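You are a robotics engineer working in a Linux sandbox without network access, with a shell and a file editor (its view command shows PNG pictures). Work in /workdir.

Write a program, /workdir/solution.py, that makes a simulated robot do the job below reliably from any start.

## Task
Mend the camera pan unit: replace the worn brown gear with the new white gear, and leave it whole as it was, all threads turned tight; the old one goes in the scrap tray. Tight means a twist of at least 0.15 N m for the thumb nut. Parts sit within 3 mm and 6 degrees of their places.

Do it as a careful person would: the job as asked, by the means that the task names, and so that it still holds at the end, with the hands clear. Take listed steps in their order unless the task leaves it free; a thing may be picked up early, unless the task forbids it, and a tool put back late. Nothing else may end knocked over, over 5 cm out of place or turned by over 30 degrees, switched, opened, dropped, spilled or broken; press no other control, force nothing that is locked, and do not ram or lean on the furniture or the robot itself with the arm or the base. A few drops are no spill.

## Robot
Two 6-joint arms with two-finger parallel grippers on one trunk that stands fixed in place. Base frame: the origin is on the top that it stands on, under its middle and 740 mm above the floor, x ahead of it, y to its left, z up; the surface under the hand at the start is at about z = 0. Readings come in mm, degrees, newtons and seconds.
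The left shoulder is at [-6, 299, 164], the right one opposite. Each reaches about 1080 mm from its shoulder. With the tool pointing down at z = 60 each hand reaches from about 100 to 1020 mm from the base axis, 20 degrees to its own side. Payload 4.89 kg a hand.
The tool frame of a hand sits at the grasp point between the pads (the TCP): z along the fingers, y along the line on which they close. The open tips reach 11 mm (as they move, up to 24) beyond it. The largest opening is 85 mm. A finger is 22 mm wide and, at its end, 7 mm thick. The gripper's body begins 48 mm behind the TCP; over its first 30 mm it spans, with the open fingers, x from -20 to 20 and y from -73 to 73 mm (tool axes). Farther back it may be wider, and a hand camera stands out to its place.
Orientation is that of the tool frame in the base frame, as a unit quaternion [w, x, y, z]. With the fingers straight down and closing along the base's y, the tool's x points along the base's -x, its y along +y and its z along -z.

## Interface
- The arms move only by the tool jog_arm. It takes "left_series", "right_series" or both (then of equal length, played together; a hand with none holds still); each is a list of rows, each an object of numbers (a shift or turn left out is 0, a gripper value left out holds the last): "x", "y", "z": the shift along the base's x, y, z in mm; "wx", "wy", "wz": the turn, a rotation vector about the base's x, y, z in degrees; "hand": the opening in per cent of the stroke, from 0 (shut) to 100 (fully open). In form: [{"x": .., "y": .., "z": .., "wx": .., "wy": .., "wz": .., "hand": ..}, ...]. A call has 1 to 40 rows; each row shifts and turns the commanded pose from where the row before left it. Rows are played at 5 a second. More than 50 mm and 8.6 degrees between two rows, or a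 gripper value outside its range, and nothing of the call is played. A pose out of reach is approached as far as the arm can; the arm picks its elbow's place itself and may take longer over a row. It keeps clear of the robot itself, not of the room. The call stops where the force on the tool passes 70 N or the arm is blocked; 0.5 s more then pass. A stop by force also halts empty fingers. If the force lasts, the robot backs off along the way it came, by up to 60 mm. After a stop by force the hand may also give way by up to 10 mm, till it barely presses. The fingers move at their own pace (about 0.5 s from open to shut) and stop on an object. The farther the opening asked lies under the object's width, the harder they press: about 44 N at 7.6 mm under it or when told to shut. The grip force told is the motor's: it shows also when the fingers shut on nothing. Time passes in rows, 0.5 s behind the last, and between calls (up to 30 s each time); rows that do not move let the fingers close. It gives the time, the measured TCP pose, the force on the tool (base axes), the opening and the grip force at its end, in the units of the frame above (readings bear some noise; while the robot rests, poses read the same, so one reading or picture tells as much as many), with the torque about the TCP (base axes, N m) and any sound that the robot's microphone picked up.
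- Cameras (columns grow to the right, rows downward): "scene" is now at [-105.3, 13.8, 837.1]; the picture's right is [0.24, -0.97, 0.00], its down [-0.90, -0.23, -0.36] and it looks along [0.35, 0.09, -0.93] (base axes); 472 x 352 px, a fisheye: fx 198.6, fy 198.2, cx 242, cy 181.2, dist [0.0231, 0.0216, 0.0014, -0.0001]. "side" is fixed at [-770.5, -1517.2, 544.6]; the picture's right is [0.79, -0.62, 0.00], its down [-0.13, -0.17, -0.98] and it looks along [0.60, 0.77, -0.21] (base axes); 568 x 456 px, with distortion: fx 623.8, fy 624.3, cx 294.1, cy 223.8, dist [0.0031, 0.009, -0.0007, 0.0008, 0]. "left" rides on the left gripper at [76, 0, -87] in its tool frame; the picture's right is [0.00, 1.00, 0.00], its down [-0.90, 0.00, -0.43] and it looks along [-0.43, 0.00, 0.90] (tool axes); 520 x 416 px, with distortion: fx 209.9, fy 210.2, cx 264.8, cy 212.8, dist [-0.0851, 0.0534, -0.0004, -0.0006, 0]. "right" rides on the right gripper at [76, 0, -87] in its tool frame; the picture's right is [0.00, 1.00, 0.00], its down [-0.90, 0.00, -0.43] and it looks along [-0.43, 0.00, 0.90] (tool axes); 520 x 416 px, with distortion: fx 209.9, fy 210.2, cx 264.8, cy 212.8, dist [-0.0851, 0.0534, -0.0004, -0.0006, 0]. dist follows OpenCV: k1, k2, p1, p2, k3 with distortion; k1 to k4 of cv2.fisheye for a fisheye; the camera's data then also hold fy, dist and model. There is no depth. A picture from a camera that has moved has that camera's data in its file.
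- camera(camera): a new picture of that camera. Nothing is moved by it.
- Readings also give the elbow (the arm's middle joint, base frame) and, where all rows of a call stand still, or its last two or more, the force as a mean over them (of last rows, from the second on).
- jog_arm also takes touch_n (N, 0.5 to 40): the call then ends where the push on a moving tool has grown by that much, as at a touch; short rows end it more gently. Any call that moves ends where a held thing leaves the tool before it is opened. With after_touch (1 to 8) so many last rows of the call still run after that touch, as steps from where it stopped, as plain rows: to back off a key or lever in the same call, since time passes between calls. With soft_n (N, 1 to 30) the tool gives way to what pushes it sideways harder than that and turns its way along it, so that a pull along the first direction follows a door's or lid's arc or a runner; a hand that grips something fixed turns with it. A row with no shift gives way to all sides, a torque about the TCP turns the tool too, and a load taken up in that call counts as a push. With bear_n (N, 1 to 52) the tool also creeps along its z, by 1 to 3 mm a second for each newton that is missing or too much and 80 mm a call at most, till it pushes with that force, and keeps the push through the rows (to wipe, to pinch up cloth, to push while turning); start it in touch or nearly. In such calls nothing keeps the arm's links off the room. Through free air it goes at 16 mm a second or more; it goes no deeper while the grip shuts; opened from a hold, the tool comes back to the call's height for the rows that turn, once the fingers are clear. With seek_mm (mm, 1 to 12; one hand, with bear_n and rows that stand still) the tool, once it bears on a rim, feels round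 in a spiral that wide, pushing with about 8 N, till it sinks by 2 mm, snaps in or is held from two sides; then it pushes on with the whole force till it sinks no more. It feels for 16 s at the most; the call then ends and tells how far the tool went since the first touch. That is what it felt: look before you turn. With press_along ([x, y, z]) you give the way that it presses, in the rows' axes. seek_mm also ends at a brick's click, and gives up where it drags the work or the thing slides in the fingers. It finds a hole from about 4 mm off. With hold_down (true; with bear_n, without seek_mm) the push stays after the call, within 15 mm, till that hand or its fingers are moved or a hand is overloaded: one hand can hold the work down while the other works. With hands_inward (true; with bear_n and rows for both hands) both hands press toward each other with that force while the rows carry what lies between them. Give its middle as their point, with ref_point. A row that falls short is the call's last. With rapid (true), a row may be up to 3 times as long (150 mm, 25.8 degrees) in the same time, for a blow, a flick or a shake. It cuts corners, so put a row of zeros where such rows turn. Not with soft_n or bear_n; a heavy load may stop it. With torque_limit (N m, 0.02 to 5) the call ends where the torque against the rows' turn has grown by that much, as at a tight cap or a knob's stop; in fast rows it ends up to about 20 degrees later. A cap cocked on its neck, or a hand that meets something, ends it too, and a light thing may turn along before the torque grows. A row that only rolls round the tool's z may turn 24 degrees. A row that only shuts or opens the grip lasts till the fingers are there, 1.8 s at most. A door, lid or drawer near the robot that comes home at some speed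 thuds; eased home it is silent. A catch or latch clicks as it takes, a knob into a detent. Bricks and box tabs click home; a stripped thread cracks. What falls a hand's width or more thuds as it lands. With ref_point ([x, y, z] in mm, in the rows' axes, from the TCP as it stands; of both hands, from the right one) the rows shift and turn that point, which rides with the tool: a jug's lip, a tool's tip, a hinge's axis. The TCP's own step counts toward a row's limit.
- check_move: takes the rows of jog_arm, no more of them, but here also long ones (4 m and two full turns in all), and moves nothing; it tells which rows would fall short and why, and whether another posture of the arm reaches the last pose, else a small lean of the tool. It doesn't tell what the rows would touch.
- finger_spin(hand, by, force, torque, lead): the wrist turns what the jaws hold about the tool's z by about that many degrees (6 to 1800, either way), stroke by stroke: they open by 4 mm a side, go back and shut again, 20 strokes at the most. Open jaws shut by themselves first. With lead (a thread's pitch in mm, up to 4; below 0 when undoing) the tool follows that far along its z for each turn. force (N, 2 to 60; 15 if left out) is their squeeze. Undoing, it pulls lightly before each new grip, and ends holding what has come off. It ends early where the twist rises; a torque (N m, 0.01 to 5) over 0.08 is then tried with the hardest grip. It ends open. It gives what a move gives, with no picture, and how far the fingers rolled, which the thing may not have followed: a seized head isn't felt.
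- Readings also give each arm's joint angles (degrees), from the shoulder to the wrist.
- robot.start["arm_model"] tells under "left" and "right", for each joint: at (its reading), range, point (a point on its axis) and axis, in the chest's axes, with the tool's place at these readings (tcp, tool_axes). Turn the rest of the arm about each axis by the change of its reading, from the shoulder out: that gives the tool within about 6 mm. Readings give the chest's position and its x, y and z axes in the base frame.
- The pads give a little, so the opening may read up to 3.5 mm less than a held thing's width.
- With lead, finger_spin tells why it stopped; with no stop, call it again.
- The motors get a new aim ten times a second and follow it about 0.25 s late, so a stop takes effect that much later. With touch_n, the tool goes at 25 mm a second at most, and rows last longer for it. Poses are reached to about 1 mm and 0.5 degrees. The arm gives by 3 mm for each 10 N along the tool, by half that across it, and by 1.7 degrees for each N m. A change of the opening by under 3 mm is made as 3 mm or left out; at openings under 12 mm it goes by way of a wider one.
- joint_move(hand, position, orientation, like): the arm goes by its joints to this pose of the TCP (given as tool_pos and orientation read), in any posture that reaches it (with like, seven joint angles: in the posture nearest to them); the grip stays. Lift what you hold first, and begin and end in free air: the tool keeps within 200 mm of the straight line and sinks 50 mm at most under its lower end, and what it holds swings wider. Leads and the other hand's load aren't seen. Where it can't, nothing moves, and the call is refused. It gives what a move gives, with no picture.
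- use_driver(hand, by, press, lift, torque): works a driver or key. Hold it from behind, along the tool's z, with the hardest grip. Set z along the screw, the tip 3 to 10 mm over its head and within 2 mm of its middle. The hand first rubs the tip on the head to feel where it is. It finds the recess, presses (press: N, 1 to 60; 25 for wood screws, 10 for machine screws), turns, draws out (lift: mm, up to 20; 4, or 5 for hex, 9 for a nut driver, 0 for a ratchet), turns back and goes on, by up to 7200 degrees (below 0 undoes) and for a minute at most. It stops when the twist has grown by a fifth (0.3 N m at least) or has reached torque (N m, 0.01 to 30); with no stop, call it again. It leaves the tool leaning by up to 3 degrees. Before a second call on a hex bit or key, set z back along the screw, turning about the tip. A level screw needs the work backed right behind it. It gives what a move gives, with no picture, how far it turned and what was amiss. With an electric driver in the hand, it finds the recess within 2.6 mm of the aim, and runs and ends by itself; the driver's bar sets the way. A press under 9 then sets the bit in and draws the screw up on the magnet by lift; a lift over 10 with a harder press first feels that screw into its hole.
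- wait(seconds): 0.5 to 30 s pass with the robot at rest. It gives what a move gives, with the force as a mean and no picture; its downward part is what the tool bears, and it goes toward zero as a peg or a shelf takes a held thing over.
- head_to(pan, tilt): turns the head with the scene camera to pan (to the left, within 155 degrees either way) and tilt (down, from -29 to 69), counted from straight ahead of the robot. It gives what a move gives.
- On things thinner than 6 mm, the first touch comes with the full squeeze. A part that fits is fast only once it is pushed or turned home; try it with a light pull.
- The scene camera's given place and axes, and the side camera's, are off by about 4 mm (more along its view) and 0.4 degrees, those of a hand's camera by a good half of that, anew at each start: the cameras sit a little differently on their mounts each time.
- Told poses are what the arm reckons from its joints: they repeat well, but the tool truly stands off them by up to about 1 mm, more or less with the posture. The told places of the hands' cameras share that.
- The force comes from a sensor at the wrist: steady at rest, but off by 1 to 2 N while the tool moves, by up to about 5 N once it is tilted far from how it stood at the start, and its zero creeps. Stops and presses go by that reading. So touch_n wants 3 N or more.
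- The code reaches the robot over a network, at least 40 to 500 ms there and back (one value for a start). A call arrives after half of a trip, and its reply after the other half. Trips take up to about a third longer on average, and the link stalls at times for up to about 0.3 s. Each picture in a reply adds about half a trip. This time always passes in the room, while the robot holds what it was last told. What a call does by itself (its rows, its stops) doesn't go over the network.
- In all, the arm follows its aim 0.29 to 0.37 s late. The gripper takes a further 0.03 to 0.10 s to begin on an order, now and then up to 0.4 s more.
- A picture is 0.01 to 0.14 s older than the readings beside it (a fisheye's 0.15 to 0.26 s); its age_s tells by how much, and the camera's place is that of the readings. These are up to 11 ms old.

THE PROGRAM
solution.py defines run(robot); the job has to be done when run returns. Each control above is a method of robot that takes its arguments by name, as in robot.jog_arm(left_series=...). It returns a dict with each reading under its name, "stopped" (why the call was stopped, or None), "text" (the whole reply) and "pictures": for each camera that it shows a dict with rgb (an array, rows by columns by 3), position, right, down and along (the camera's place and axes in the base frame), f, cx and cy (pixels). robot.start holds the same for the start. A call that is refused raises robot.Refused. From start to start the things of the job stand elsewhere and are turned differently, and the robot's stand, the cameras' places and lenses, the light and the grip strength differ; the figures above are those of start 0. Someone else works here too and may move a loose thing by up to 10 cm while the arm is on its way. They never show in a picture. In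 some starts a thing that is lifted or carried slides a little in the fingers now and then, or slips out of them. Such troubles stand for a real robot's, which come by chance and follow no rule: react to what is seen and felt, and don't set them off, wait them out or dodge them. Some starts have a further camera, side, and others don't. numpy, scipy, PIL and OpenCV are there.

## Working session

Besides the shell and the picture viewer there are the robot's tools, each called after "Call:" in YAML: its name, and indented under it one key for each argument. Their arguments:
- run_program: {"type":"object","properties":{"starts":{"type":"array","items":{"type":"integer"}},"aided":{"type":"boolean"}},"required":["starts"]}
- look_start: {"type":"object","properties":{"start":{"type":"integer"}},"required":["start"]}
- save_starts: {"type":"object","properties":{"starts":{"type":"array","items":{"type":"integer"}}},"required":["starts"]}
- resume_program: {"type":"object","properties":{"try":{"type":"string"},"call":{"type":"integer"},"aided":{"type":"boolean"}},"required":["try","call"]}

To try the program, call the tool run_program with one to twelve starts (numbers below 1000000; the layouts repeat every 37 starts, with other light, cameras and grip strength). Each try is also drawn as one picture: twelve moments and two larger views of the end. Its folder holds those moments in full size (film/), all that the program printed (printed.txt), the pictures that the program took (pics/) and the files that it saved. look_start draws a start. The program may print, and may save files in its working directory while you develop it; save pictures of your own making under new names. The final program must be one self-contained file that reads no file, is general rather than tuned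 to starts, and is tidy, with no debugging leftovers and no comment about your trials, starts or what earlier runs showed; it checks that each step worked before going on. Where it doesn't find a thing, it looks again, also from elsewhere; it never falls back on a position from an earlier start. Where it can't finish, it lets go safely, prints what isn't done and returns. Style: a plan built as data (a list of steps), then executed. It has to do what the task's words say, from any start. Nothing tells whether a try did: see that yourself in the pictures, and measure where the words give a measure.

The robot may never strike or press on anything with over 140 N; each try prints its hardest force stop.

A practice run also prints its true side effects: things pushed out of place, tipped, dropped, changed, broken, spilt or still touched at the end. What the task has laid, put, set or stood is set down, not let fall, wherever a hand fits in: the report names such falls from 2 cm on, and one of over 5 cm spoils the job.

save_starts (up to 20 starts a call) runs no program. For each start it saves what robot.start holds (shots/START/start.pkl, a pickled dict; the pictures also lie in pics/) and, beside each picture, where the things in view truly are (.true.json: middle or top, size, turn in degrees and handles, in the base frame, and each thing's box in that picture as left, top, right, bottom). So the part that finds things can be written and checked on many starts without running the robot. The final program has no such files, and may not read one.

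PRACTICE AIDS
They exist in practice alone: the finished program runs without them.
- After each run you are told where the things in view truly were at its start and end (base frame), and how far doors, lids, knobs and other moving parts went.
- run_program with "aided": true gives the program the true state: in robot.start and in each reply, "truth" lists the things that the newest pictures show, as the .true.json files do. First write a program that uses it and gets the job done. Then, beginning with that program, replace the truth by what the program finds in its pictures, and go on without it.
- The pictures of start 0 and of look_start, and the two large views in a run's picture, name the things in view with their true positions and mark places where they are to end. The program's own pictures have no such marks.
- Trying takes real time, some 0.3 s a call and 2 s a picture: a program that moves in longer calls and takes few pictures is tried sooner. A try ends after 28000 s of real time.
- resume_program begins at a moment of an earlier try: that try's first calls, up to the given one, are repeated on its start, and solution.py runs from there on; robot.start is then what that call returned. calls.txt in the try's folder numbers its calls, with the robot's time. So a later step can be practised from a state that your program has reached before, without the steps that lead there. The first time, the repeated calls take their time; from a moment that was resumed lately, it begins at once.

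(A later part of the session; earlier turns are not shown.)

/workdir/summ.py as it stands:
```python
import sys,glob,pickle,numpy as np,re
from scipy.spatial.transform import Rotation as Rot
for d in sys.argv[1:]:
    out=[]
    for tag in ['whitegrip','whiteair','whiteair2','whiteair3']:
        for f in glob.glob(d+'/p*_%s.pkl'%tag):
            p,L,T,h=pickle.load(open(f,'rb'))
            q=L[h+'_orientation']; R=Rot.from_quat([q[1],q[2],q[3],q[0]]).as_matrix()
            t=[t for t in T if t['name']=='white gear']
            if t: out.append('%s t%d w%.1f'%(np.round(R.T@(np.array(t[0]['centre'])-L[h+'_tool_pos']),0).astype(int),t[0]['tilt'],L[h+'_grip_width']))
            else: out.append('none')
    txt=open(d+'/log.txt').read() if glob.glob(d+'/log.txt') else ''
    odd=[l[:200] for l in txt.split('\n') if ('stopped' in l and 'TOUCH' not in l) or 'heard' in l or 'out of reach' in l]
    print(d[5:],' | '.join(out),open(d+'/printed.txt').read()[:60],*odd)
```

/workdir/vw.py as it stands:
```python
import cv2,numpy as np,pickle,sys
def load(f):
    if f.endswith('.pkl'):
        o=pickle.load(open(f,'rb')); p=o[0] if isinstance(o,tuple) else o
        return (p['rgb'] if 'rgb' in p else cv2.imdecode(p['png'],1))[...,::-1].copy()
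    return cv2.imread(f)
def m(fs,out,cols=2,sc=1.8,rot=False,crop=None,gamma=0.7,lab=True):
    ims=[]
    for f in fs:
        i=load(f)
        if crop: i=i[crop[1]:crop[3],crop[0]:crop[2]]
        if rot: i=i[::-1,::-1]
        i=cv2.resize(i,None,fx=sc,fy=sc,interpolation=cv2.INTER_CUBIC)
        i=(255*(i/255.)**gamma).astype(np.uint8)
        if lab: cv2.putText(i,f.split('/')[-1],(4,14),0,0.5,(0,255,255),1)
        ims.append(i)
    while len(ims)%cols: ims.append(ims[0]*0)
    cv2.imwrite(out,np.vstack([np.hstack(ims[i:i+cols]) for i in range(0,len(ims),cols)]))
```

Call:
run_program:
  starts: [15,16,17,18,19,20,21,22,23,24,25,26]
  aided: true

```text
start 15: the program ran to its end; ended at 69 s after 53 calls; force stops 0; side effects: none; picture: runs/017_start15/film.png
truly, at the start (base frame, mm): pan unit housing middle [193.0, 34.0, 48.0], turned -91.0 degrees; white gear middle [208.0, 227.0, 15.0], turned -104.0 degrees; blue gear middle [193.0, 32.0, 65.0], turned -91.0 degrees; brass output gear middle [192.0, 1.0, 87.0], turned -91.0 degrees; bearing plate middle [193.0, 34.0, 81.0], turned -91.0 degrees; thumb nut middle [193.0, 112.0, 92.0], turned -91.0 degrees; thumb nut middle [192.0, -44.0, 92.0], turned -91.0 degrees; study camera middle [186.0, 1.0, 123.0], turned -91.0 degrees; worn brown gear middle [193.0, 61.0, 57.0], turned -91.0 degrees; pan scrap top [330.0, -328.0, 4.0], turned -88.0 degrees; pan unit leaflet middle [487.0, 99.0, 133.0], turned -77.0 degrees; scrap tray middle [330.0, -328.0, 9.0], turned -88.0 degrees
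truly, at the end (base frame, mm): pan unit housing middle [193.0, 34.0, 48.0], turned -91.0 degrees; white gear middle [208.0, 226.0, 15.0], turned -103.0 degrees; blue gear middle [193.0, 32.0, 65.0], turned -91.0 degrees; brass output gear middle [192.0, 1.0, 87.0], turned -91.0 degrees; bearing plate middle [193.0, 34.0, 81.0], turned -91.0 degrees; thumb nut middle [193.0, 112.0, 92.0], turned -91.0 degrees; thumb nut middle [192.0, -44.0, 92.0], turned -91.0 degrees; study camera middle [186.0, 1.0, 123.0], turned -91.0 degrees; worn brown gear middle [193.0, 61.0, 57.0], turned -91.0 degrees; pan scrap top [330.0, -328.0, 4.0], turned -88.0 degrees; spares tray middle [208.0, 227.0, 9.0], turned -104.0 degrees; pan unit leaflet middle [487.0, 99.0, 133.0], turned -77.0 degrees; plate rest middle [45.0, -140.0, 9.0], turned -90.0 degrees

start 16: the program ran to its end; ended at 81 s after 56 calls; force stops 0; side effects: none; picture: runs/017_start16/film.png
truly, at the start (base frame, mm): pan unit housing middle [256.0, -56.0, 48.0], turned 104.0 degrees; white gear middle [22.0, -232.0, 15.0], turned 76.0 degrees; blue gear middle [255.0, -54.0, 65.0], turned 104.0 degrees; brass output gear middle [247.0, -24.0, 87.0], turned 104.0 degrees; bearing plate middle [256.0, -56.0, 81.0], turned 104.0 degrees; thumb nut middle [275.0, -131.0, 92.0], turned 104.0 degrees; thumb nut middle [236.0, 20.0, 92.0], turned 104.0 degrees; study camera middle [253.0, -22.0, 123.0], turned 104.0 degrees; worn brown gear middle [262.0, -82.0, 57.0], turned 104.0 degrees; pan scrap top [65.0, 169.0, 4.0], turned -144.0 degrees; plate rest middle [255.0, 190.0, 9.0], turned 90.0 degrees
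truly, at the end (base frame, mm): pan unit housing middle [256.0, -56.0, 48.0], turned 104.0 degrees; white gear middle [22.0, -233.0, 15.0], turned 79.0 degrees; blue gear middle [255.0, -54.0, 65.0], turned 104.0 degrees; brass output gear middle [247.0, -24.0, 87.0], turned 104.0 degrees; bearing plate middle [256.0, -56.0, 81.0], turned 104.0 degrees; thumb nut middle [275.0, -131.0, 92.0], turned 104.0 degrees; thumb nut middle [236.0, 20.0, 92.0], turned 104.0 degrees; study camera middle [253.0, -22.0, 123.0], turned 104.0 degrees; worn brown gear middle [262.0, -82.0, 57.0], turned 104.0 degrees; pan scrap top [65.0, 169.0, 4.0], turned -144.0 degrees; spares tray middle [22.0, -232.0, 9.0], turned 76.0 degrees; pan unit leaflet middle [-202.0, 69.0, 133.0], turned 94.0 degrees; scrap tray middle [65.0, 169.0, 9.0], turned -144.0 degrees

start 17: the program ran to its end; ended at 56 s after 50 calls; force stops 0; side effects: none; picture: runs/017_start17/film.png
truly, at the start (base frame, mm): pan unit housing middle [182.0, -89.0, 48.0], turned -141.0 degrees; white gear middle [213.0, 152.0, 15.0], turned -117.0 degrees; blue gear middle [181.0, -90.0, 65.0], turned -141.0 degrees; brass output gear middle [157.0, -110.0, 87.0], turned -141.0 degrees; bearing plate middle [182.0, -89.0, 81.0], turned -141.0 degrees; thumb nut middle [243.0, -40.0, 92.0], turned -141.0 degrees; thumb nut middle [122.0, -138.0, 92.0], turned -141.0 degrees; study camera middle [153.0, -105.0, 123.0], turned -141.0 degrees; worn brown gear middle [203.0, -72.0, 57.0], turned -141.0 degrees; pan scrap top [245.0, -386.0, 4.0], turned -58.0 degrees; pan unit leaflet middle [491.0, -83.0, 133.0], turned -97.0 degrees
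truly, at the end (base frame, mm): pan unit housing middle [182.0, -89.0, 48.0], turned -141.0 degrees; white gear middle [213.0, 152.0, 15.0], turned -117.0 degrees; blue gear middle [181.0, -90.0, 65.0], turned -141.0 degrees; brass output gear middle [157.0, -110.0, 87.0], turned -141.0 degrees; bearing plate middle [182.0, -89.0, 81.0], turned -141.0 degrees; thumb nut middle [243.0, -40.0, 92.0], turned -141.0 degrees; thumb nut middle [122.0, -138.0, 92.0], turned -141.0 degrees; study camera middle [153.0, -105.0, 123.0], turned -141.0 degrees; worn brown gear middle [203.0, -72.0, 57.0], turned -141.0 degrees; pan scrap top [245.0, -386.0, 4.0], turned -58.0 degrees; spares tray middle [213.0, 152.0, 9.0], turned -117.0 degrees; pan unit leaflet middle [491.0, -83.0, 133.0], turned -97.0 degrees; plate rest middle [45.0, -190.0, 9.0], turned -90.0 degrees

start 18: the program ran to its end; ended at 61 s after 53 calls; force stops 0; side effects: none; picture: runs/017_start18/film.png
truly, at the start (base frame, mm): pan unit housing middle [175.0, -37.0, 48.0], turned -114.0 degrees; white gear middle [192.0, 221.0, 15.0], turned -54.0 degrees; blue gear middle [175.0, -39.0, 65.0], turned -114.0 degrees; brass output gear middle [162.0, -67.0, 87.0], turned -114.0 degrees; bearing plate middle [175.0, -37.0, 81.0], turned -114.0 degrees; thumb nut middle [207.0, 34.0, 92.0], turned -114.0 degrees; thumb nut middle [143.0, -108.0, 92.0], turned -114.0 degrees; study camera middle [156.0, -65.0, 123.0], turned -114.0 degrees; worn brown gear middle [186.0, -12.0, 57.0], turned -114.0 degrees; pan scrap top [250.0, -335.0, 4.0], turned -69.0 degrees; pan unit leaflet middle [475.0, -91.0, 133.0], turned -84.0 degrees; scrap tray middle [250.0, -335.0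, 9.0], turned -69.0 degrees
truly, at the end (base frame, mm): pan unit housing middle [175.0, -37.0, 48.0], turned -114.0 degrees; white gear middle [192.0, 221.0, 15.0], turned -53.0 degrees; blue gear middle [175.0, -39.0, 65.0], turned -114.0 degrees; brass output gear middle [162.0, -67.0, 87.0], turned -114.0 degrees; bearing plate middle [175.0, -37.0, 81.0], turned -114.0 degrees; thumb nut middle [207.0, 34.0, 92.0], turned -114.0 degrees; thumb nut middle [143.0, -108.0, 92.0], turned -114.0 degrees; study camera middle [156.0, -65.0, 123.0], turned -114.0 degrees; worn brown gear middle [186.0, -12.0, 57.0], turned -114.0 degrees; pan scrap top [250.0, -335.0, 4.0], turned -69.0 degrees; spares tray middle [192.0, 221.0, 9.0], turned -54.0 degrees; pan unit leaflet middle [475.0, -91.0, 133.0], turned -84.0 degrees

start 19: the program ran to its end; ended at 63 s after 53 calls; force stops 0; side effects: none; picture: runs/017_start19/film.png
truly, at the start (base frame, mm): pan unit housing middle [160.0, 66.0, 48.0], turned -61.0 degrees; white gear middle [233.0, 320.0, 15.0], turned -101.0 degrees; blue gear middle [161.0, 64.0, 65.0], turned -61.0 degrees; brass output gear middle [176.0, 37.0, 87.0], turned -61.0 degrees; bearing plate middle [160.0, 66.0, 81.0], turned -61.0 degrees; thumb nut middle [123.0, 134.0, 92.0], turned -61.0 degrees; thumb nut middle [198.0, -3.0, 92.0], turned -61.0 degrees; study camera middle [171.0, 34.0, 123.0], turned -61.0 degrees; worn brown gear middle [148.0, 89.0, 57.0], turned -61.0 degrees; pan scrap top [213.0, -143.0, 4.0], turned -171.0 degrees; pan unit leaflet middle [485.0, 55.0, 133.0], turned -77.0 degrees; spares tray middle [233.0, 320.0, 9.0], turned -101.0 degrees
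truly, at the end (base frame, mm): pan unit housing middle [160.0, 66.0, 48.0], turned -61.0 degrees; white gear middle [233.0, 320.0, 15.0], turned -101.0 degrees; brass output gear middle [176.0, 37.0, 87.0], turned -61.0 degrees; bearing plate middle [160.0, 66.0, 81.0], turned -61.0 degrees; thumb nut middle [123.0, 134.0, 92.0], turned -61.0 degrees; thumb nut middle [198.0, -3.0, 92.0], turned -61.0 degrees; study camera middle [171.0, 34.0, 123.0], turned -61.0 degrees; pan scrap top [213.0, -143.0, 4.0], turned -171.0 degrees; spares tray middle [233.0, 320.0, 9.0], turned -101.0 degrees; pan unit leaflet middle [485.0, 55.0, 133.0], turned -77.0 degrees

start 20: the program ran to its end; ended at 75 s after 53 calls; force stops 0; side effects: none; picture: runs/017_start20/film.png
truly, at the start (base frame, mm): pan unit housing middle [180.0, 4.0, 48.0], turned 8.0 degrees; white gear middle [152.0, -175.0, 15.0], turned 75.0 degrees; blue gear middle [182.0, 5.0, 65.0], turned 8.0 degrees; brass output gear middle [213.0, 9.0, 87.0], turned 8.0 degrees; bearing plate middle [180.0, 4.0, 81.0], turned 8.0 degrees; thumb nut middle [103.0, -6.0, 92.0], turned 8.0 degrees; thumb nut middle [258.0, 14.0, 92.0], turned 8.0 degrees; study camera middle [214.0, 3.0, 123.0], turned 8.0 degrees; worn brown gear middle [153.0, 1.0, 57.0], turned 8.0 degrees; pan scrap top [15.0, 177.0, 4.0], turned -111.0 degrees
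truly, at the end (base frame, mm): pan unit housing middle [180.0, 4.0, 48.0], turned 8.0 degrees; white gear middle [152.0, -175.0, 15.0], turned 75.0 degrees; blue gear middle [182.0, 5.0, 65.0], turned 8.0 degrees; brass output gear middle [213.0, 9.0, 87.0], turned 8.0 degrees; bearing plate middle [180.0, 4.0, 81.0], turned 8.0 degrees; thumb nut middle [103.0, -6.0, 92.0], turned 8.0 degrees; thumb nut middle [258.0, 14.0, 92.0], turned 8.0 degrees; study camera middle [214.0, 3.0, 123.0], turned 8.0 degrees; worn brown gear middle [153.0, 1.0, 57.0], turned 8.0 degrees; pan scrap top [15.0, 177.0, 4.0], turned -111.0 degrees; spares tray middle [152.0, -175.0, 9.0], turned 75.0 degrees; scrap tray middle [15.0, 177.0, 9.0], turned -111.0 degrees

start 21: the program ran to its end; ended at 74 s after 53 calls; force stops 0; side effects: none; picture: runs/017_start21/film.png
truly, at the start (base frame, mm): pan unit housing middle [178.0, 75.0, 48.0], turned -164.0 degrees; white gear middle [189.0, 253.0, 15.0], turned -75.0 degrees; blue gear middle [176.0, 74.0, 65.0], turned -164.0 degrees; brass output gear middle [146.0, 66.0, 87.0], turned -164.0 degrees; bearing plate middle [178.0, 75.0, 81.0], turned -164.0 degrees; thumb nut middle [253.0, 96.0, 92.0], turned -164.0 degrees; thumb nut middle [103.0, 54.0, 92.0], turned -164.0 degrees; study camera middle [144.0, 72.0, 123.0], turned -164.0 degrees; worn brown gear middle [204.0, 82.0, 57.0], turned -164.0 degrees; pan scrap top [227.0, -192.0, 4.0], turned 46.0 degrees; pan unit leaflet middle [458.0, -66.0, 133.0], turned -97.0 degrees; spares tray middle [189.0, 253.0, 9.0], turned -75.0 degrees
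truly, at the end (base frame, mm): pan unit housing middle [178.0, 75.0, 48.0], turned -164.0 degrees; white gear middle [189.0, 253.0, 15.0], turned -75.0 degrees; blue gear middle [176.0, 74.0, 65.0], turned -164.0 degrees; brass output gear middle [146.0, 66.0, 87.0], turned -164.0 degrees; bearing plate middle [178.0, 75.0, 81.0], turned -164.0 degrees; thumb nut middle [253.0, 96.0, 92.0], turned -164.0 degrees; thumb nut middle [103.0, 54.0, 92.0], turned -164.0 degrees; study camera middle [144.0, 72.0, 123.0], turned -164.0 degrees; worn brown gear middle [204.0, 82.0, 57.0], turned -164.0 degrees; pan scrap top [227.0, -192.0, 4.0], turned 46.0 degrees; spares tray middle [189.0, 253.0, 9.0], turned -75.0 degrees; pan unit leaflet middle [458.0, -66.0, 133.0], turned -97.0 degrees

start 22: the program ran to its end; ended at 65 s after 50 calls; force stops 0; side effects: none; picture: runs/017_start22/film.png
truly, at the start (base frame, mm): pan unit housing middle [243.0, -62.0, 48.0], turned -138.0 degrees; white gear middle [119.0, 226.0, 15.0], turned -127.0 degrees; blue gear middle [242.0, -63.0, 65.0], turned -138.0 degrees; brass output gear middle [219.0, -84.0, 87.0], turned -138.0 degrees; bearing plate middle [243.0, -62.0, 81.0], turned -138.0 degrees; thumb nut middle [301.0, -10.0, 92.0], turned -138.0 degrees; thumb nut middle [185.0, -114.0, 92.0], turned -138.0 degrees; study camera middle [215.0, -79.0, 123.0], turned -138.0 degrees; worn brown gear middle [263.0, -44.0, 57.0], turned -138.0 degrees; pan scrap top [251.0, -252.0, 4.0], turned -92.0 degrees; pan unit leaflet middle [504.0, 72.0, 133.0], turned -95.0 degrees; scrap tray middle [251.0, -252.0, 9.0], turned -92.0 degrees
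truly, at the end (base frame, mm): pan unit housing middle [243.0, -62.0, 48.0], turned -138.0 degrees; white gear middle [120.0, 226.0, 15.0], turned -127.0 degrees; blue gear middle [242.0, -63.0, 65.0], turned -138.0 degrees; brass output gear middle [219.0, -84.0, 87.0], turned -138.0 degrees; bearing plate middle [243.0, -62.0, 81.0], turned -138.0 degrees; thumb nut middle [301.0, -10.0, 92.0], turned -138.0 degrees; thumb nut middle [185.0, -114.0, 92.0], turned -138.0 degrees; study camera middle [215.0, -79.0, 123.0], turned -138.0 degrees; worn brown gear middle [263.0, -44.0, 57.0], turned -138.0 degrees; pan scrap top [251.0, -252.0, 4.0], turned -92.0 degrees; spares tray middle [119.0, 226.0, 9.0], turned -127.0 degrees; pan unit leaflet middle [504.0, 72.0, 133.0], turned -95.0 degrees

start 23: the program ran to its end; ended at 62 s after 53 calls; force stops 0; side effects: none; picture: runs/017_start23/film.png
truly, at the start (base frame, mm): pan unit housing middle [314.0, 18.0, 48.0], turned -82.0 degrees; white gear middle [318.0, 254.0, 15.0], turned -82.0 degrees; blue gear middle [314.0, 16.0, 65.0], turned -82.0 degrees; brass output gear middle [319.0, -15.0, 87.0], turned -82.0 degrees; bearing plate middle [314.0, 18.0, 81.0], turned -82.0 degrees; thumb nut middle [303.0, 95.0, 92.0], turned -82.0 degrees; thumb nut middle [326.0, -60.0, 92.0], turned -82.0 degrees; study camera middle [313.0, -16.0, 123.0], turned -82.0 degrees; worn brown gear middle [310.0, 44.0, 57.0], turned -82.0 degrees; pan scrap top [191.0, -207.0, 4.0], turned -23.0 degrees; pan unit leaflet middle [503.0, -86.0, 133.0], turned -95.0 degrees; spares tray middle [318.0, 254.0, 9.0], turned -82.0 degrees
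truly, at the end (base frame, mm): pan unit housing middle [314.0, 18.0, 48.0], turned -82.0 degrees; white gear middle [318.0, 254.0, 15.0], turned -83.0 degrees; blue gear middle [314.0, 16.0, 65.0], turned -82.0 degrees; brass output gear middle [319.0, -15.0, 87.0], turned -82.0 degrees; bearing plate middle [314.0, 18.0, 81.0], turned -82.0 degrees; thumb nut middle [303.0, 95.0, 92.0], turned -82.0 degrees; thumb nut middle [326.0, -60.0, 92.0], turned -82.0 degrees; study camera middle [313.0, -16.0, 123.0], turned -82.0 degrees; worn brown gear middle [310.0, 44.0, 57.0], turned -82.0 degrees; pan scrap top [191.0, -207.0, 4.0], turned -23.0 degrees; spares tray middle [318.0, 254.0, 9.0], turned -82.0 degrees; pan unit leaflet middle [503.0, -86.0, 133.0], turned -95.0 degrees

start 24: the program ran to its end; ended at 73 s after 53 calls; force stops 0; side effects: none; picture: runs/017_start24/film.png
truly, at the start (base frame, mm): pan unit housing middle [139.0, -37.0, 48.0], turned -79.0 degrees; white gear middle [141.0, 226.0, 15.0], turned -50.0 degrees; blue gear middle [140.0, -39.0, 65.0], turned -79.0 degrees; brass output gear middle [146.0, -70.0, 87.0], turned -79.0 degrees; bearing plate middle [139.0, -37.0, 81.0], turned -79.0 degrees; thumb nut middle [125.0, 40.0, 92.0], turned -79.0 degrees; thumb nut middle [154.0, -114.0, 92.0], turned -79.0 degrees; study camera middle [140.0, -71.0, 123.0], turned -79.0 degrees; worn brown gear middle [135.0, -11.0, 57.0], turned -79.0 degrees; pan scrap top [238.0, -289.0, 4.0], turned -74.0 degrees; pan unit leaflet middle [465.0, -72.0, 133.0], turned -91.0 degrees; scrap tray middle [238.0, -289.0, 9.0], turned -74.0 degrees
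truly, at the end (base frame, mm): pan unit housing middle [139.0, -37.0, 48.0], turned -79.0 degrees; white gear middle [141.0, 226.0, 15.0], turned -50.0 degrees; blue gear middle [140.0, -39.0, 65.0], turned -79.0 degrees; brass output gear middle [146.0, -70.0, 87.0], turned -79.0 degrees; bearing plate middle [139.0, -37.0, 81.0], turned -79.0 degrees; thumb nut middle [125.0, 40.0, 92.0], turned -79.0 degrees; thumb nut middle [154.0, -114.0, 92.0], turned -79.0 degrees; study camera middle [140.0, -71.0, 123.0], turned -79.0 degrees; worn brown gear middle [135.0, -11.0, 57.0], turned -79.0 degrees; pan scrap top [238.0, -289.0, 4.0], turned -74.0 degrees; spares tray middle [141.0, 226.0, 9.0], turned -50.0 degrees; plate rest middle [-5.0, -140.0, 9.0], turned -90.0 degrees; pan unit leaflet middle [465.0, -72.0, 133.0], turned -91.0 degrees

start 25: the program ran to its end; ended at 71 s after 53 calls; force stops 0; side effects: none; picture: runs/017_start25/film.png
truly, at the start (base frame, mm): pan unit housing middle [248.0, -112.0, 48.0], turned -38.0 degrees; white gear middle [228.0, 160.0, 15.0], turned -110.0 degrees; blue gear middle [249.0, -113.0, 65.0], turned -38.0 degrees; brass output gear middle [274.0, -132.0, 87.0], turned -38.0 degrees; bearing plate middle [248.0, -112.0, 81.0], turned -38.0 degrees; thumb nut middle [186.0, -64.0, 92.0], turned -38.0 degrees; thumb nut middle [310.0, -159.0, 92.0], turned -38.0 degrees; study camera middle [270.0, -137.0, 123.0], turned -38.0 degrees; worn brown gear middle [226.0, -95.0, 57.0], turned -38.0 degrees; pan scrap top [249.0, -440.0, 4.0], turned -118.0 degrees; pan unit leaflet middle [473.0, -222.0, 133.0], turned -89.0 degrees; scrap tray middle [249.0, -440.0, 9.0], turned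 -118.0 degrees
truly, at the end (base frame, mm): pan unit housing middle [248.0, -112.0, 48.0], turned -38.0 degrees; white gear middle [229.0, 160.0, 15.0], turned -109.0 degrees; blue gear middle [249.0, -113.0, 65.0], turned -38.0 degrees; brass output gear middle [274.0, -132.0, 87.0], turned -38.0 degrees; bearing plate middle [248.0, -112.0, 81.0], turned -38.0 degrees; thumb nut middle [186.0, -64.0, 92.0], turned -38.0 degrees; thumb nut middle [310.0, -159.0, 92.0], turned -38.0 degrees; study camera middle [270.0, -137.0, 123.0], turned -38.0 degrees; worn brown gear middle [226.0, -95.0, 57.0], turned -38.0 degrees; pan scrap top [249.0, -440.0, 4.0], turned -118.0 degrees; spares tray middle [228.0, 160.0, 9.0], turned -110.0 degrees

start 26: the program ran to its end; ended at 64 s after 53 calls; force stops 0; side effects: none; picture: runs/017_start26/film.png
truly, at the start (base frame, mm): pan unit housing middle [157.0, 22.0, 48.0], turned -79.0 degrees; white gear middle [327.0, 304.0, 15.0], turned -113.0 degrees; blue gear middle [158.0, 20.0, 65.0], turned -79.0 degrees; brass output gear middle [164.0, -10.0, 87.0], turned -79.0 degrees; bearing plate middle [157.0, 22.0, 81.0], turned -79.0 degrees; thumb nut middle [142.0, 99.0, 92.0], turned -79.0 degrees; thumb nut middle [173.0, -54.0, 92.0], turned -79.0 degrees; study camera middle [158.0, -11.0, 123.0], turned -79.0 degrees; worn brown gear middle [152.0, 49.0, 57.0], turned -79.0 degrees; pan scrap top [179.0, -195.0, 4.0], turned -131.0 degrees; pan unit leaflet middle [412.0, -36.0, 133.0], turned -97.0 degrees; spares tray middle [327.0, 304.0, 9.0], turned -113.0 degrees; scrap tray middle [179.0, -195.0, 9.0], turned -131.0 degrees
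truly, at the end (base frame, mm): pan unit housing middle [157.0, 22.0, 48.0], turned -79.0 degrees; white gear middle [326.0, 305.0, 15.0], turned -113.0 degrees; blue gear middle [158.0, 20.0, 65.0], turned -79.0 degrees; brass output gear middle [164.0, -10.0, 87.0], turned -79.0 degrees; bearing plate middle [157.0, 22.0, 81.0], turned -79.0 degrees; thumb nut middle [142.0, 99.0, 92.0], turned -79.0 degrees; thumb nut middle [173.0, -54.0, 92.0], turned -79.0 degrees; study camera middle [158.0, -11.0, 123.0], turned -79.0 degrees; worn brown gear middle [152.0, 49.0, 57.0], turned -79.0 degrees; pan scrap top [179.0, -195.0, 4.0], turned -131.0 degrees; spares tray middle [327.0, 304.0, 9.0], turned -113.0 degrees; pan unit leaflet middle [412.0, -36.0, 133.0], turned -97.0 degrees
```

Call:
run_program:
  starts: [27,28,29,30,31,32,33,34,35,36,38]
  aided: true

```text
start 27: the program ran to its end; ended at 69 s after 55 calls; force stops 0; side effects: none; picture: runs/018_start27/film.png
truly, at the start (base frame, mm): pan unit housing middle [164.0, -52.0, 48.0], turned -138.0 degrees; white gear middle [135.0, 264.0, 15.0], turned -62.0 degrees; blue gear middle [163.0, -53.0, 65.0], turned -138.0 degrees; brass output gear middle [140.0, -74.0, 87.0], turned -138.0 degrees; bearing plate middle [164.0, -52.0, 81.0], turned -138.0 degrees; thumb nut middle [223.0, 0.0, 92.0], turned -138.0 degrees; thumb nut middle [106.0, -104.0, 92.0], turned -138.0 degrees; study camera middle [136.0, -69.0, 123.0], turned -138.0 degrees; worn brown gear middle [185.0, -34.0, 57.0], turned -138.0 degrees; pan scrap top [275.0, -350.0, 4.0], turned -100.0 degrees; pan unit leaflet middle [407.0, -36.0, 133.0], turned -96.0 degrees; scrap tray middle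 [275.0, -350.0, 9.0], turned -100.0 degrees
truly, at the end (base frame, mm): pan unit housing middle [164.0, -52.0, 48.0], turned -138.0 degrees; white gear middle [135.0, 264.0, 15.0], turned -62.0 degrees; blue gear middle [163.0, -53.0, 65.0], turned -138.0 degrees; brass output gear middle [140.0, -74.0, 87.0], turned -138.0 degrees; bearing plate middle [164.0, -52.0, 81.0], turned -138.0 degrees; thumb nut middle [223.0, 0.0, 92.0], turned -138.0 degrees; thumb nut middle [106.0, -104.0, 92.0], turned -138.0 degrees; study camera middle [136.0, -69.0, 123.0], turned -138.0 degrees; worn brown gear middle [185.0, -34.0, 57.0], turned -138.0 degrees; pan scrap top [275.0, -350.0, 4.0], turned -100.0 degrees; spares tray middle [135.0, 264.0, 9.0], turned -62.0 degrees; pan unit leaflet middle [407.0, -36.0, 133.0], turned -96.0 degrees

start 28: the program ran to its end; ended at 59 s after 53 calls; force stops 0; side effects: none; picture: runs/018_start28/film.png
truly, at the start (base frame, mm): pan unit housing middle [185.0, 87.0, 48.0], turned -98.0 degrees; white gear middle [358.0, 254.0, 15.0], turned -94.0 degrees; blue gear middle [185.0, 85.0, 65.0], turned -98.0 degrees; brass output gear middle [180.0, 54.0, 87.0], turned -98.0 degrees; bearing plate middle [185.0, 87.0, 81.0], turned -98.0 degrees; thumb nut middle [197.0, 164.0, 92.0], turned -98.0 degrees; thumb nut middle [174.0, 10.0, 92.0], turned -98.0 degrees; study camera middle [174.0, 55.0, 123.0], turned -98.0 degrees; worn brown gear middle [189.0, 114.0, 57.0], turned -98.0 degrees; pan scrap top [207.0, -273.0, 4.0], turned -91.0 degrees; pan unit leaflet middle [505.0, -131.0, 133.0], turned -92.0 degrees; spares tray middle [358.0, 254.0, 9.0], turned -94.0 degrees
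truly, at the end (base frame, mm): pan unit housing middle [185.0, 87.0, 48.0], turned -98.0 degrees; white gear middle [358.0, 254.0, 15.0], turned -93.0 degrees; blue gear middle [185.0, 85.0, 65.0], turned -98.0 degrees; brass output gear middle [180.0, 54.0, 87.0], turned -98.0 degrees; bearing plate middle [185.0, 87.0, 81.0], turned -98.0 degrees; thumb nut middle [197.0, 164.0, 92.0], turned -98.0 degrees; thumb nut middle [174.0, 10.0, 92.0], turned -98.0 degrees; study camera middle [174.0, 55.0, 123.0], turned -98.0 degrees; worn brown gear middle [189.0, 114.0, 57.0], turned -98.0 degrees; pan scrap top [207.0, -273.0, 4.0], turned -91.0 degrees; spares tray middle [358.0, 255.0, 9.0], turned -94.0 degrees; pan unit leaflet middle [505.0, -131.0, 133.0], turned -92.0 degrees

start 29: the program ran to its end; ended at 75 s after 55 calls; force stops 0; side effects: none; picture: runs/018_start29/film.png
truly, at the start (base frame, mm): pan unit housing middle [229.0, -50.0, 48.0], turned -68.0 degrees; white gear middle [121.0, 256.0, 15.0], turned -93.0 degrees; blue gear middle [229.0, -52.0, 65.0], turned -68.0 degrees; brass output gear middle [241.0, -81.0, 87.0], turned -68.0 degrees; bearing plate middle [229.0, -50.0, 81.0], turned -68.0 degrees; thumb nut middle [200.0, 22.0, 92.0], turned -68.0 degrees; thumb nut middle [257.0, -123.0, 92.0], turned -68.0 degrees; study camera middle [235.0, -83.0, 123.0], turned -68.0 degrees; worn brown gear middle [219.0, -25.0, 57.0], turned -68.0 degrees; pan scrap top [230.0, -276.0, 4.0], turned -70.0 degrees; pan unit leaflet middle [468.0, 30.0, 133.0], turned -78.0 degrees; scrap tray middle [230.0, -276.0, 9.0], turned -70.0 degrees
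truly, at the end (base frame, mm): pan unit housing middle [229.0, -50.0, 48.0], turned -68.0 degrees; white gear middle [121.0, 256.0, 15.0], turned -93.0 degrees; blue gear middle [229.0, -52.0, 65.0], turned -68.0 degrees; brass output gear middle [241.0, -81.0, 87.0], turned -68.0 degrees; bearing plate middle [229.0, -50.0, 81.0], turned -68.0 degrees; thumb nut middle [200.0, 22.0, 92.0], turned -68.0 degrees; thumb nut middle [257.0, -123.0, 92.0], turned -68.0 degrees; study camera middle [235.0, -83.0, 123.0], turned -68.0 degrees; worn brown gear middle [219.0, -25.0, 57.0], turned -68.0 degrees; pan scrap top [230.0, -276.0, 4.0], turned -70.0 degrees; spares tray middle [121.0, 256.0, 9.0], turned -93.0 degrees; pan unit leaflet middle [468.0, 30.0, 133.0], turned -78.0 degrees

start 30: the program ran to its end; ended at 60 s after 50 calls; force stops 0; side effects: none; picture: runs/018_start30/film.png
truly, at the start (base frame, mm): pan unit housing middle [193.0, -234.0, 48.0], turned -128.0 degrees; white gear middle [295.0, 178.0, 15.0], turned -128.0 degrees; blue gear middle [192.0, -235.0, 65.0], turned -128.0 degrees; brass output gear middle [173.0, -260.0, 87.0], turned -128.0 degrees; bearing plate middle [193.0, -234.0, 81.0], turned -128.0 degrees; thumb nut middle [241.0, -172.0, 92.0], turned -128.0 degrees; thumb nut middle [145.0, -295.0, 92.0], turned -128.0 degrees; study camera middle [168.0, -256.0, 123.0], turned -128.0 degrees; worn brown gear middle [209.0, -212.0, 57.0], turned -128.0 degrees; pan scrap top [225.0, -444.0, 4.0], turned -86.0 degrees; pan unit leaflet middle [442.0, -156.0, 133.0], turned -86.0 degrees
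truly, at the end (base frame, mm): pan unit housing middle [193.0, -234.0, 48.0], turned -128.0 degrees; white gear middle [294.0, 178.0, 15.0], turned -129.0 degrees; blue gear middle [192.0, -235.0, 65.0], turned -128.0 degrees; brass output gear middle [173.0, -260.0, 87.0], turned -128.0 degrees; bearing plate middle [193.0, -234.0, 81.0], turned -128.0 degrees; thumb nut middle [241.0, -172.0, 92.0], turned -128.0 degrees; thumb nut middle [145.0, -295.0, 92.0], turned -128.0 degrees; study camera middle [168.0, -256.0, 123.0], turned -128.0 degrees; worn brown gear middle [209.0, -212.0, 57.0], turned -128.0 degrees; pan scrap top [225.0, -444.0, 4.0], turned -86.0 degrees; spares tray middle [295.0, 178.0, 9.0], turned -128.0 degrees; pan unit leaflet middle [442.0, -156.0, 133.0], turned -86.0 degrees

start 31: the program ran to its end; ended at 62 s after 53 calls; force stops 0; side effects: none; picture: runs/018_start31/film.png
truly, at the start (base frame, mm): pan unit housing middle [153.0, -3.0, 48.0], turned -48.0 degrees; white gear middle [292.0, 311.0, 15.0], turned -93.0 degrees; blue gear middle [154.0, -4.0, 65.0], turned -48.0 degrees; brass output gear middle [175.0, -27.0, 87.0], turned -48.0 degrees; bearing plate middle [153.0, -3.0, 81.0], turned -48.0 degrees; thumb nut middle [101.0, 55.0, 92.0], turned -48.0 degrees; thumb nut middle [205.0, -61.0, 92.0], turned -48.0 degrees; study camera middle [171.0, -31.0, 123.0], turned -48.0 degrees; worn brown gear middle [135.0, 17.0, 57.0], turned -48.0 degrees; pan scrap top [356.0, -352.0, 4.0], turned -108.0 degrees; pan unit leaflet middle [494.0, 9.0, 133.0], turned -84.0 degrees; scrap tray middle [356.0, -352.0, 9.0], turned -108.0 degrees
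truly, at the end (base frame, mm): pan unit housing middle [153.0, -3.0, 48.0], turned -48.0 degrees; white gear middle [291.0, 310.0, 15.0], turned -93.0 degrees; blue gear middle [154.0, -4.0, 65.0], turned -48.0 degrees; brass output gear middle [175.0, -27.0, 87.0], turned -48.0 degrees; bearing plate middle [153.0, -3.0, 81.0], turned -48.0 degrees; thumb nut middle [101.0, 55.0, 92.0], turned -48.0 degrees; thumb nut middle [205.0, -61.0, 92.0], turned -48.0 degrees; study camera middle [171.0, -31.0, 123.0], turned -48.0 degrees; worn brown gear middle [135.0, 17.0, 57.0], turned -48.0 degrees; pan scrap top [356.0, -352.0, 4.0], turned -108.0 degrees; spares tray middle [292.0, 311.0, 9.0], turned -93.0 degrees; pan unit leaflet middle [494.0, 9.0, 133.0], turned -84.0 degrees

start 32: the program ran to its end; ended at 70 s after 53 calls; force stops 0; side effects: none; picture: runs/018_start32/film.png
truly, at the start (base frame, mm): pan unit housing middle [286.0, 86.0, 48.0], turned -93.0 degrees; white gear middle [140.0, 212.0, 15.0], turned -84.0 degrees; blue gear middle [286.0, 84.0, 65.0], turned -93.0 degrees; brass output gear middle [284.0, 53.0, 87.0], turned -93.0 degrees; bearing plate middle [286.0, 86.0, 81.0], turned -93.0 degrees; thumb nut middle [289.0, 164.0, 92.0], turned -93.0 degrees; thumb nut middle [282.0, 8.0, 92.0], turned -93.0 degrees; study camera middle [278.0, 54.0, 123.0], turned -93.0 degrees; worn brown gear middle [287.0, 113.0, 57.0], turned -93.0 degrees; pan scrap top [191.0, -130.0, 4.0], turned -130.0 degrees; pan unit leaflet middle [462.0, -45.0, 133.0], turned -86.0 degrees; scrap tray middle [191.0, -130.0, 9.0], turned -130.0 degrees
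truly, at the end (base frame, mm): pan unit housing middle [286.0, 86.0, 48.0], turned -93.0 degrees; white gear middle [140.0, 212.0, 15.0], turned -84.0 degrees; blue gear middle [286.0, 84.0, 65.0], turned -93.0 degrees; brass output gear middle [284.0, 53.0, 87.0], turned -93.0 degrees; bearing plate middle [286.0, 86.0, 81.0], turned -93.0 degrees; thumb nut middle [289.0, 164.0, 92.0], turned -93.0 degrees; thumb nut middle [282.0, 8.0, 92.0], turned -93.0 degrees; study camera middle [278.0, 54.0, 123.0], turned -93.0 degrees; worn brown gear middle [287.0, 113.0, 57.0], turned -93.0 degrees; pan scrap top [191.0, -130.0, 4.0], turned -130.0 degrees; spares tray middle [140.0, 213.0, 9.0], turned -84.0 degrees; scrap tray middle [191.0, -130.0, 9.0], turned -130.0 degrees; pan unit leaflet middle [462.0, -45.0, 133.0], turned -86.0 degrees

start 33: the program ran to its end; ended at 74 s after 53 calls; force stops 0; side effects: none; picture: runs/018_start33/film.png
truly, at the start (base frame, mm): pan unit housing middle [265.0, 54.0, 48.0], turned -64.0 degrees; white gear middle [221.0, 278.0, 15.0], turned -68.0 degrees; blue gear middle [266.0, 52.0, 65.0], turned -64.0 degrees; brass output gear middle [279.0, 24.0, 87.0], turned -64.0 degrees; bearing plate middle [265.0, 54.0, 81.0], turned -64.0 degrees; thumb nut middle [231.0, 124.0, 92.0], turned -64.0 degrees; thumb nut middle [299.0, -16.0, 92.0], turned -64.0 degrees; study camera middle [274.0, 22.0, 123.0], turned -64.0 degrees; worn brown gear middle [253.0, 78.0, 57.0], turned -64.0 degrees; pan scrap top [235.0, -202.0, 4.0], turned 165.0 degrees; pan unit leaflet middle [477.0, 45.0, 133.0], turned -87.0 degrees; spares tray middle [221.0, 278.0, 9.0], turned -68.0 degrees
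truly, at the end (base frame, mm): pan unit housing middle [265.0, 54.0, 48.0], turned -64.0 degrees; white gear middle [222.0, 278.0, 15.0], turned -68.0 degrees; blue gear middle [266.0, 52.0, 65.0], turned -64.0 degrees; brass output gear middle [279.0, 24.0, 87.0], turned -64.0 degrees; bearing plate middle [265.0, 54.0, 81.0], turned -64.0 degrees; thumb nut middle [231.0, 124.0, 92.0], turned -64.0 degrees; thumb nut middle [299.0, -16.0, 92.0], turned -64.0 degrees; study camera middle [274.0, 22.0, 123.0], turned -64.0 degrees; worn brown gear middle [253.0, 78.0, 57.0], turned -64.0 degrees; pan scrap top [235.0, -202.0, 4.0], turned 165.0 degrees; spares tray middle [221.0, 278.0, 9.0], turned -68.0 degrees; pan unit leaflet middle [477.0, 45.0, 133.0], turned -87.0 degrees

start 34: the program ran to its end; ended at 66 s after 53 calls; force stops 0; side effects: none; picture: runs/018_start34/film.png
truly, at the start (base frame, mm): pan unit housing middle [151.0, 55.0, 48.0], turned -70.0 degrees; white gear middle [205.0, 279.0, 15.0], turned -104.0 degrees; blue gear middle [152.0, 53.0, 65.0], turned -70.0 degrees; bearing plate middle [151.0, 55.0, 81.0], turned -70.0 degrees; thumb nut middle [124.0, 128.0, 92.0], turned -70.0 degrees; thumb nut middle [178.0, -19.0, 92.0], turned -70.0 degrees; study camera middle [156.0, 22.0, 123.0], turned -70.0 degrees; pan scrap top [159.0, -214.0, 4.0], turned -68.0 degrees; pan unit leaflet middle [441.0, -93.0, 133.0], turned -74.0 degrees
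truly, at the end (base frame, mm): pan unit housing middle [151.0, 55.0, 48.0], turned -70.0 degrees; white gear middle [205.0, 279.0, 15.0], turned -104.0 degrees; blue gear middle [152.0, 53.0, 65.0], turned -70.0 degrees; bearing plate middle [151.0, 55.0, 81.0], turned -70.0 degrees; thumb nut middle [124.0, 128.0, 92.0], turned -70.0 degrees; thumb nut middle [178.0, -19.0, 92.0], turned -70.0 degrees; study camera middle [156.0, 22.0, 123.0], turned -70.0 degrees; worn brown gear middle [142.0, 80.0, 57.0], turned -70.0 degrees; pan scrap top [159.0, -214.0, 4.0], turned -68.0 degrees; spares tray middle [205.0, 279.0, 9.0], turned -104.0 degrees; pan unit leaflet middle [441.0, -93.0, 133.0], turned -74.0 degrees

start 35: the program ran to its end; ended at 67 s after 53 calls; force stops 0; side effects: none; picture: runs/018_start35/film.png
truly, at the start (base frame, mm): pan unit housing middle [152.0, -128.0, 48.0], turned -20.0 degrees; white gear middle [310.0, 199.0, 15.0], turned -83.0 degrees; blue gear middle [154.0, -128.0, 65.0], turned -20.0 degrees; brass output gear middle [183.0, -139.0, 87.0], turned -20.0 degrees; bearing plate middle [152.0, -128.0, 81.0], turned -20.0 degrees; thumb nut middle [78.0, -101.0, 92.0], turned -20.0 degrees; thumb nut middle [225.0, -155.0, 92.0], turned -20.0 degrees; study camera middle [180.0, -145.0, 123.0], turned -20.0 degrees; worn brown gear middle [126.0, -118.0, 57.0], turned -20.0 degrees; pan scrap top [260.0, -389.0, 4.0], turned -84.0 degrees; pan unit leaflet middle [460.0, -247.0, 133.0], turned -95.0 degrees; scrap tray middle [260.0, -389.0, 9.0], turned -84.0 degrees; spares tray middle [310.0, 199.0, 9.0], turned -83.0 degrees
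truly, at the end (base frame, mm): pan unit housing middle [152.0, -128.0, 48.0], turned -20.0 degrees; white gear middle [311.0, 199.0, 15.0], turned -83.0 degrees; blue gear middle [154.0, -128.0, 65.0], turned -20.0 degrees; brass output gear middle [183.0, -139.0, 87.0], turned -20.0 degrees; bearing plate middle [152.0, -128.0, 81.0], turned -20.0 degrees; thumb nut middle [78.0, -101.0, 92.0], turned -20.0 degrees; thumb nut middle [225.0, -155.0, 92.0], turned -20.0 degrees; study camera middle [180.0, -145.0, 123.0], turned -20.0 degrees; worn brown gear middle [126.0, -118.0, 57.0], turned -20.0 degrees; pan scrap top [260.0, -389.0, 4.0], turned -84.0 degrees; spares tray middle [310.0, 199.0, 9.0], turned -83.0 degrees

start 36: the program ran to its end; ended at 77 s after 53 calls; force stops 0; side effects: none; picture: runs/018_start36/film.png
truly, at the start (base frame, mm): pan unit housing middle [171.0, 109.0, 48.0], turned -147.0 degrees; white gear middle [234.0, 355.0, 15.0], turned -109.0 degrees; blue gear middle [170.0, 108.0, 65.0], turned -147.0 degrees; brass output gear middle [144.0, 91.0, 87.0], turned -147.0 degrees; bearing plate middle [171.0, 109.0, 81.0], turned -147.0 degrees; thumb nut middle [237.0, 151.0, 92.0], turned -147.0 degrees; thumb nut middle [106.0, 67.0, 92.0], turned -147.0 degrees; study camera middle [140.0, 96.0, 123.0], turned -147.0 degrees; worn brown gear middle [194.0, 123.0, 57.0], turned -147.0 degrees; pan scrap top [283.0, -325.0, 4.0], turned -97.0 degrees; pan unit leaflet middle [465.0, 85.0, 133.0], turned -89.0 degrees; spares tray middle [234.0, 355.0, 9.0], turned -109.0 degrees
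truly, at the end (base frame, mm): pan unit housing middle [171.0, 109.0, 48.0], turned -147.0 degrees; white gear middle [235.0, 355.0, 15.0], turned -105.0 degrees; blue gear middle [170.0, 108.0, 65.0], turned -147.0 degrees; brass output gear middle [144.0, 91.0, 87.0], turned -147.0 degrees; bearing plate middle [171.0, 109.0, 81.0], turned -147.0 degrees; thumb nut middle [237.0, 151.0, 92.0], turned -147.0 degrees; thumb nut middle [106.0, 67.0, 92.0], turned -147.0 degrees; study camera middle [140.0, 96.0, 123.0], turned -147.0 degrees; worn brown gear middle [194.0, 123.0, 57.0], turned -147.0 degrees; pan scrap top [283.0, -325.0, 4.0], turned -97.0 degrees; spares tray middle [234.0, 355.0, 9.0], turned -109.0 degrees; pan unit leaflet middle [465.0, 85.0, 133.0], turned -89.0 degrees

start 38: the program ran to its end; ended at 65 s after 55 calls; force stops 0; side effects: none; picture: runs/018_start38/film.png
truly, at the start (base frame, mm): pan unit housing middle [261.0, 128.0, 48.0], turned -129.0 degrees; white gear middle [200.0, 379.0, 15.0], turned -87.0 degrees; blue gear middle [260.0, 127.0, 65.0], turned -129.0 degrees; brass output gear middle [241.0, 102.0, 87.0], turned -129.0 degrees; bearing plate middle [261.0, 128.0, 81.0], turned -129.0 degrees; thumb nut middle [310.0, 189.0, 92.0], turned -129.0 degrees; thumb nut middle [213.0, 67.0, 92.0], turned -129.0 degrees; study camera middle [236.0, 106.0, 123.0], turned -129.0 degrees; worn brown gear middle [278.0, 149.0, 57.0], turned -129.0 degrees; pan scrap top [203.0, -135.0, 4.0], turned -6.0 degrees; pan unit leaflet middle [513.0, -24.0, 133.0], turned -95.0 degrees
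truly, at the end (base frame, mm): pan unit housing middle [261.0, 128.0, 48.0], turned -129.0 degrees; white gear middle [200.0, 380.0, 15.0], turned -88.0 degrees; blue gear middle [260.0, 127.0, 65.0], turned -129.0 degrees; brass output gear middle [241.0, 102.0, 87.0], turned -129.0 degrees; bearing plate middle [261.0, 128.0, 81.0], turned -129.0 degrees; thumb nut middle [310.0, 189.0, 92.0], turned -129.0 degrees; thumb nut middle [213.0, 67.0, 92.0], turned -129.0 degrees; study camera middle [236.0, 106.0, 123.0], turned -129.0 degrees; worn brown gear middle [278.0, 149.0, 57.0], turned -129.0 degrees; pan scrap top [203.0, -135.0, 4.0], turned -6.0 degrees; spares tray middle [200.0, 379.0, 9.0], turned -87.0 degrees
```

```bash
cd /workdir && python3 summ.py runs/017_* runs/018_* | cut -c1-330
```

```text
017_start15 [ 0  0 22] t0 w12.1 | [ 1 -1 22] t0 w12.1 | [ 1  0 22] t0 w12.1 | [ 0  0 22] t1 w12.1 
017_start16 [ 0 -1 22] t0 w12.5 | [ 0 -1 22] t0 w12.5 | [-1  0 23] t0 w12.0 | [ 0  1 22] t0 w12.0 
017_start17 [ 0  0 22] t0 w12.5 | [ 1  1 22] t0 w12.5 | [ 1  1 22] t0 w12.5 | [ 0  0 22] t0 w12.5 
017_start18 [ 1  1 23] t0 w12.4 | [ 0  0 23] t0 w12.4 | [ 0  0 22] t1 w12.4 | [ 0  1 22] t0 w12.4 
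017_start19 [ 0  0 22] t0 w12.1 | [ 0  1 22] t0 w12.1 | [ 0  0 21] t0 w12.1 | [ 0  1 22] t0 w12.1 
017_start20 [ 0  0 22] t0 w12.3 | [-1  0 22] t0 w12.3 | [ 0  1 22] t0 w12.3 | [ 0  0 22] t0 w12.3 
017_start21 [ 0  0 22] t0 w12.5 | [ 1  0 21] t0 w12.5 | [ 1  1 21] t0 w12.5 | [ 1  0 22] t0 w12.5 
017_start22 [ 0 -1 22] t0 w11.9 | [ 1  0 23] t0 w11.9 | [ 1 -1 22] t0 w11.9 | [ 1 -1 22] t0 w11.9 
017_start23 [ 0  1 22] t0 w12.1 | [ 1  0 22] t0 w12.1 | [ 0  0 22] t0 w12.1 | [ 1  0 21] t0 w12.1 
017_start24 [ 0  0 22] t0 w12.5 | [ 0  0 22] t0 w12.5 | [-1  1 22] t0 w12.5 | [ 0  0 22] t0 w12.5 
017_start25 [ 0  0 22] t0 w12.0 | [ 0  0 22] t0 w12.0 | [-1  0 23] t0 w12.0 | [ 0  0 22] t0 w12.0    #3 8s jog_ l [556.8, -62.4, 499.8] yaw 0.0 F[0.1, 0.4, 0.6] M[-0.05, 0.04, 0.0] w85.3  left hand out of reach, approached as far as the arm can: row 5 (row 5: joint 3 at its end (1 is at the shoulde
017_start26 [ 0  1 22] t0 w12.5 | [ 0  1 22] t0 w12.5 | [ 0  1 21] t0 w12.5 | [ 0  1 21] t0 w12.5 
018_start27 [ 1  1 22] t0 w11.8 | [ 1  0 22] t0 w11.8 | [ 0  0 23] t0 w11.8 | [ 1  0 21] t0 w11.8 
018_start28 [ 1  0 23] t0 w12.5 | [-1  0 23] t0 w12.5 | [ 0  0 22] t1 w12.5 | [ 0  0 22] t0 w12.5 
018_start29 [ 1  0 23] t0 w12.1 | [ 0  0 23] t0 w12.1 | [ 0 -1 22] t0 w12.1 | [ 0  0 22] t0 w12.1 
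018_start30 [ 1  1 22] t0 w12.4 | [ 0  1 22] t0 w12.4 | [ 1  1 22] t0 w12.4 | [ 0  1 22] t0 w12.4 
018_start31 [ 0  1 23] t0 w12.5 | [ 1  0 23] t0 w12.5 | [ 0  1 22] t1 w12.5 | [ 0  1 23] t0 w12.5 
018_start32 [ 0 -1 22] t0 w12.4 | [ 0 -1 22] t1 w12.4 | [ 0  0 22] t1 w12.4 | [ 0 -1 22] t0 w12.4 
018_start33 [ 0  0 22] t0 w12.0 | [-1  0 22] t0 w12.0 | [ 0  0 22] t0 w12.0 | [ 0  0 22] t0 w12.0 
018_start34 [ 0  0 23] t0 w12.1 | [ 0  0 22] t0 w12.1 | [ 0  0 23] t0 w12.1 | [ 0  0 22] t0 w12.1 
018_start35 [ 0  0 22] t0 w12.1 | [-1  0 22] t0 w12.1 | [ 0  0 22] t0 w12.1 | [ 0  0 22] t0 w12.1 
018_start36 [-1 -1 22] t0 w12.4 | [ 0  0 22] t0 w12.4 | [ 0  0 22] t0 w12.4 | [ 0  0 22] t0 w12.4 
018_start38 [ 0  0 22] t0 w12.4 | [-1  0 22] t0 w12.4 | [-1 -1 22] t0 w12.4 | [ 0  0 22] t0 w12.4 
```

```bash
cd /workdir && cat > data.py <<'EOF'
import glob,pickle,cv2,numpy as np,os
def load(f):
    p,L,T,h=pickle.load(open(f,'rb'))
    if 'png' in p: p=dict(p); p['rgb']=cv2.imdecode(p.pop('png'),1)
    return p,L,T,h
SURVEY={int(d.split('start')[1]):d for d in sorted(glob.glob('runs/01[5-8]_start*'))}
def shots(d,tag): return sorted(glob.glob(d+'/p*_%s.pkl'%tag))
def known(d):
    K={}
    for f in sorted(glob.glob(d+'/p*.pkl'))[::-1]:
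        for t in pickle.load(open(f,'rb'))[2]: K[t['name']]=t
    return K
EOF
python3 -c "
from vw import m
from data import *
m([shots(SURVEY[s],'unit1')[0] for s in range(0,36) if shots(SURVEY[s],'unit1')],'v/a.png',cols=7,sc=0.53,gamma=1,lab=False)
"
```

```text
(no output)
```

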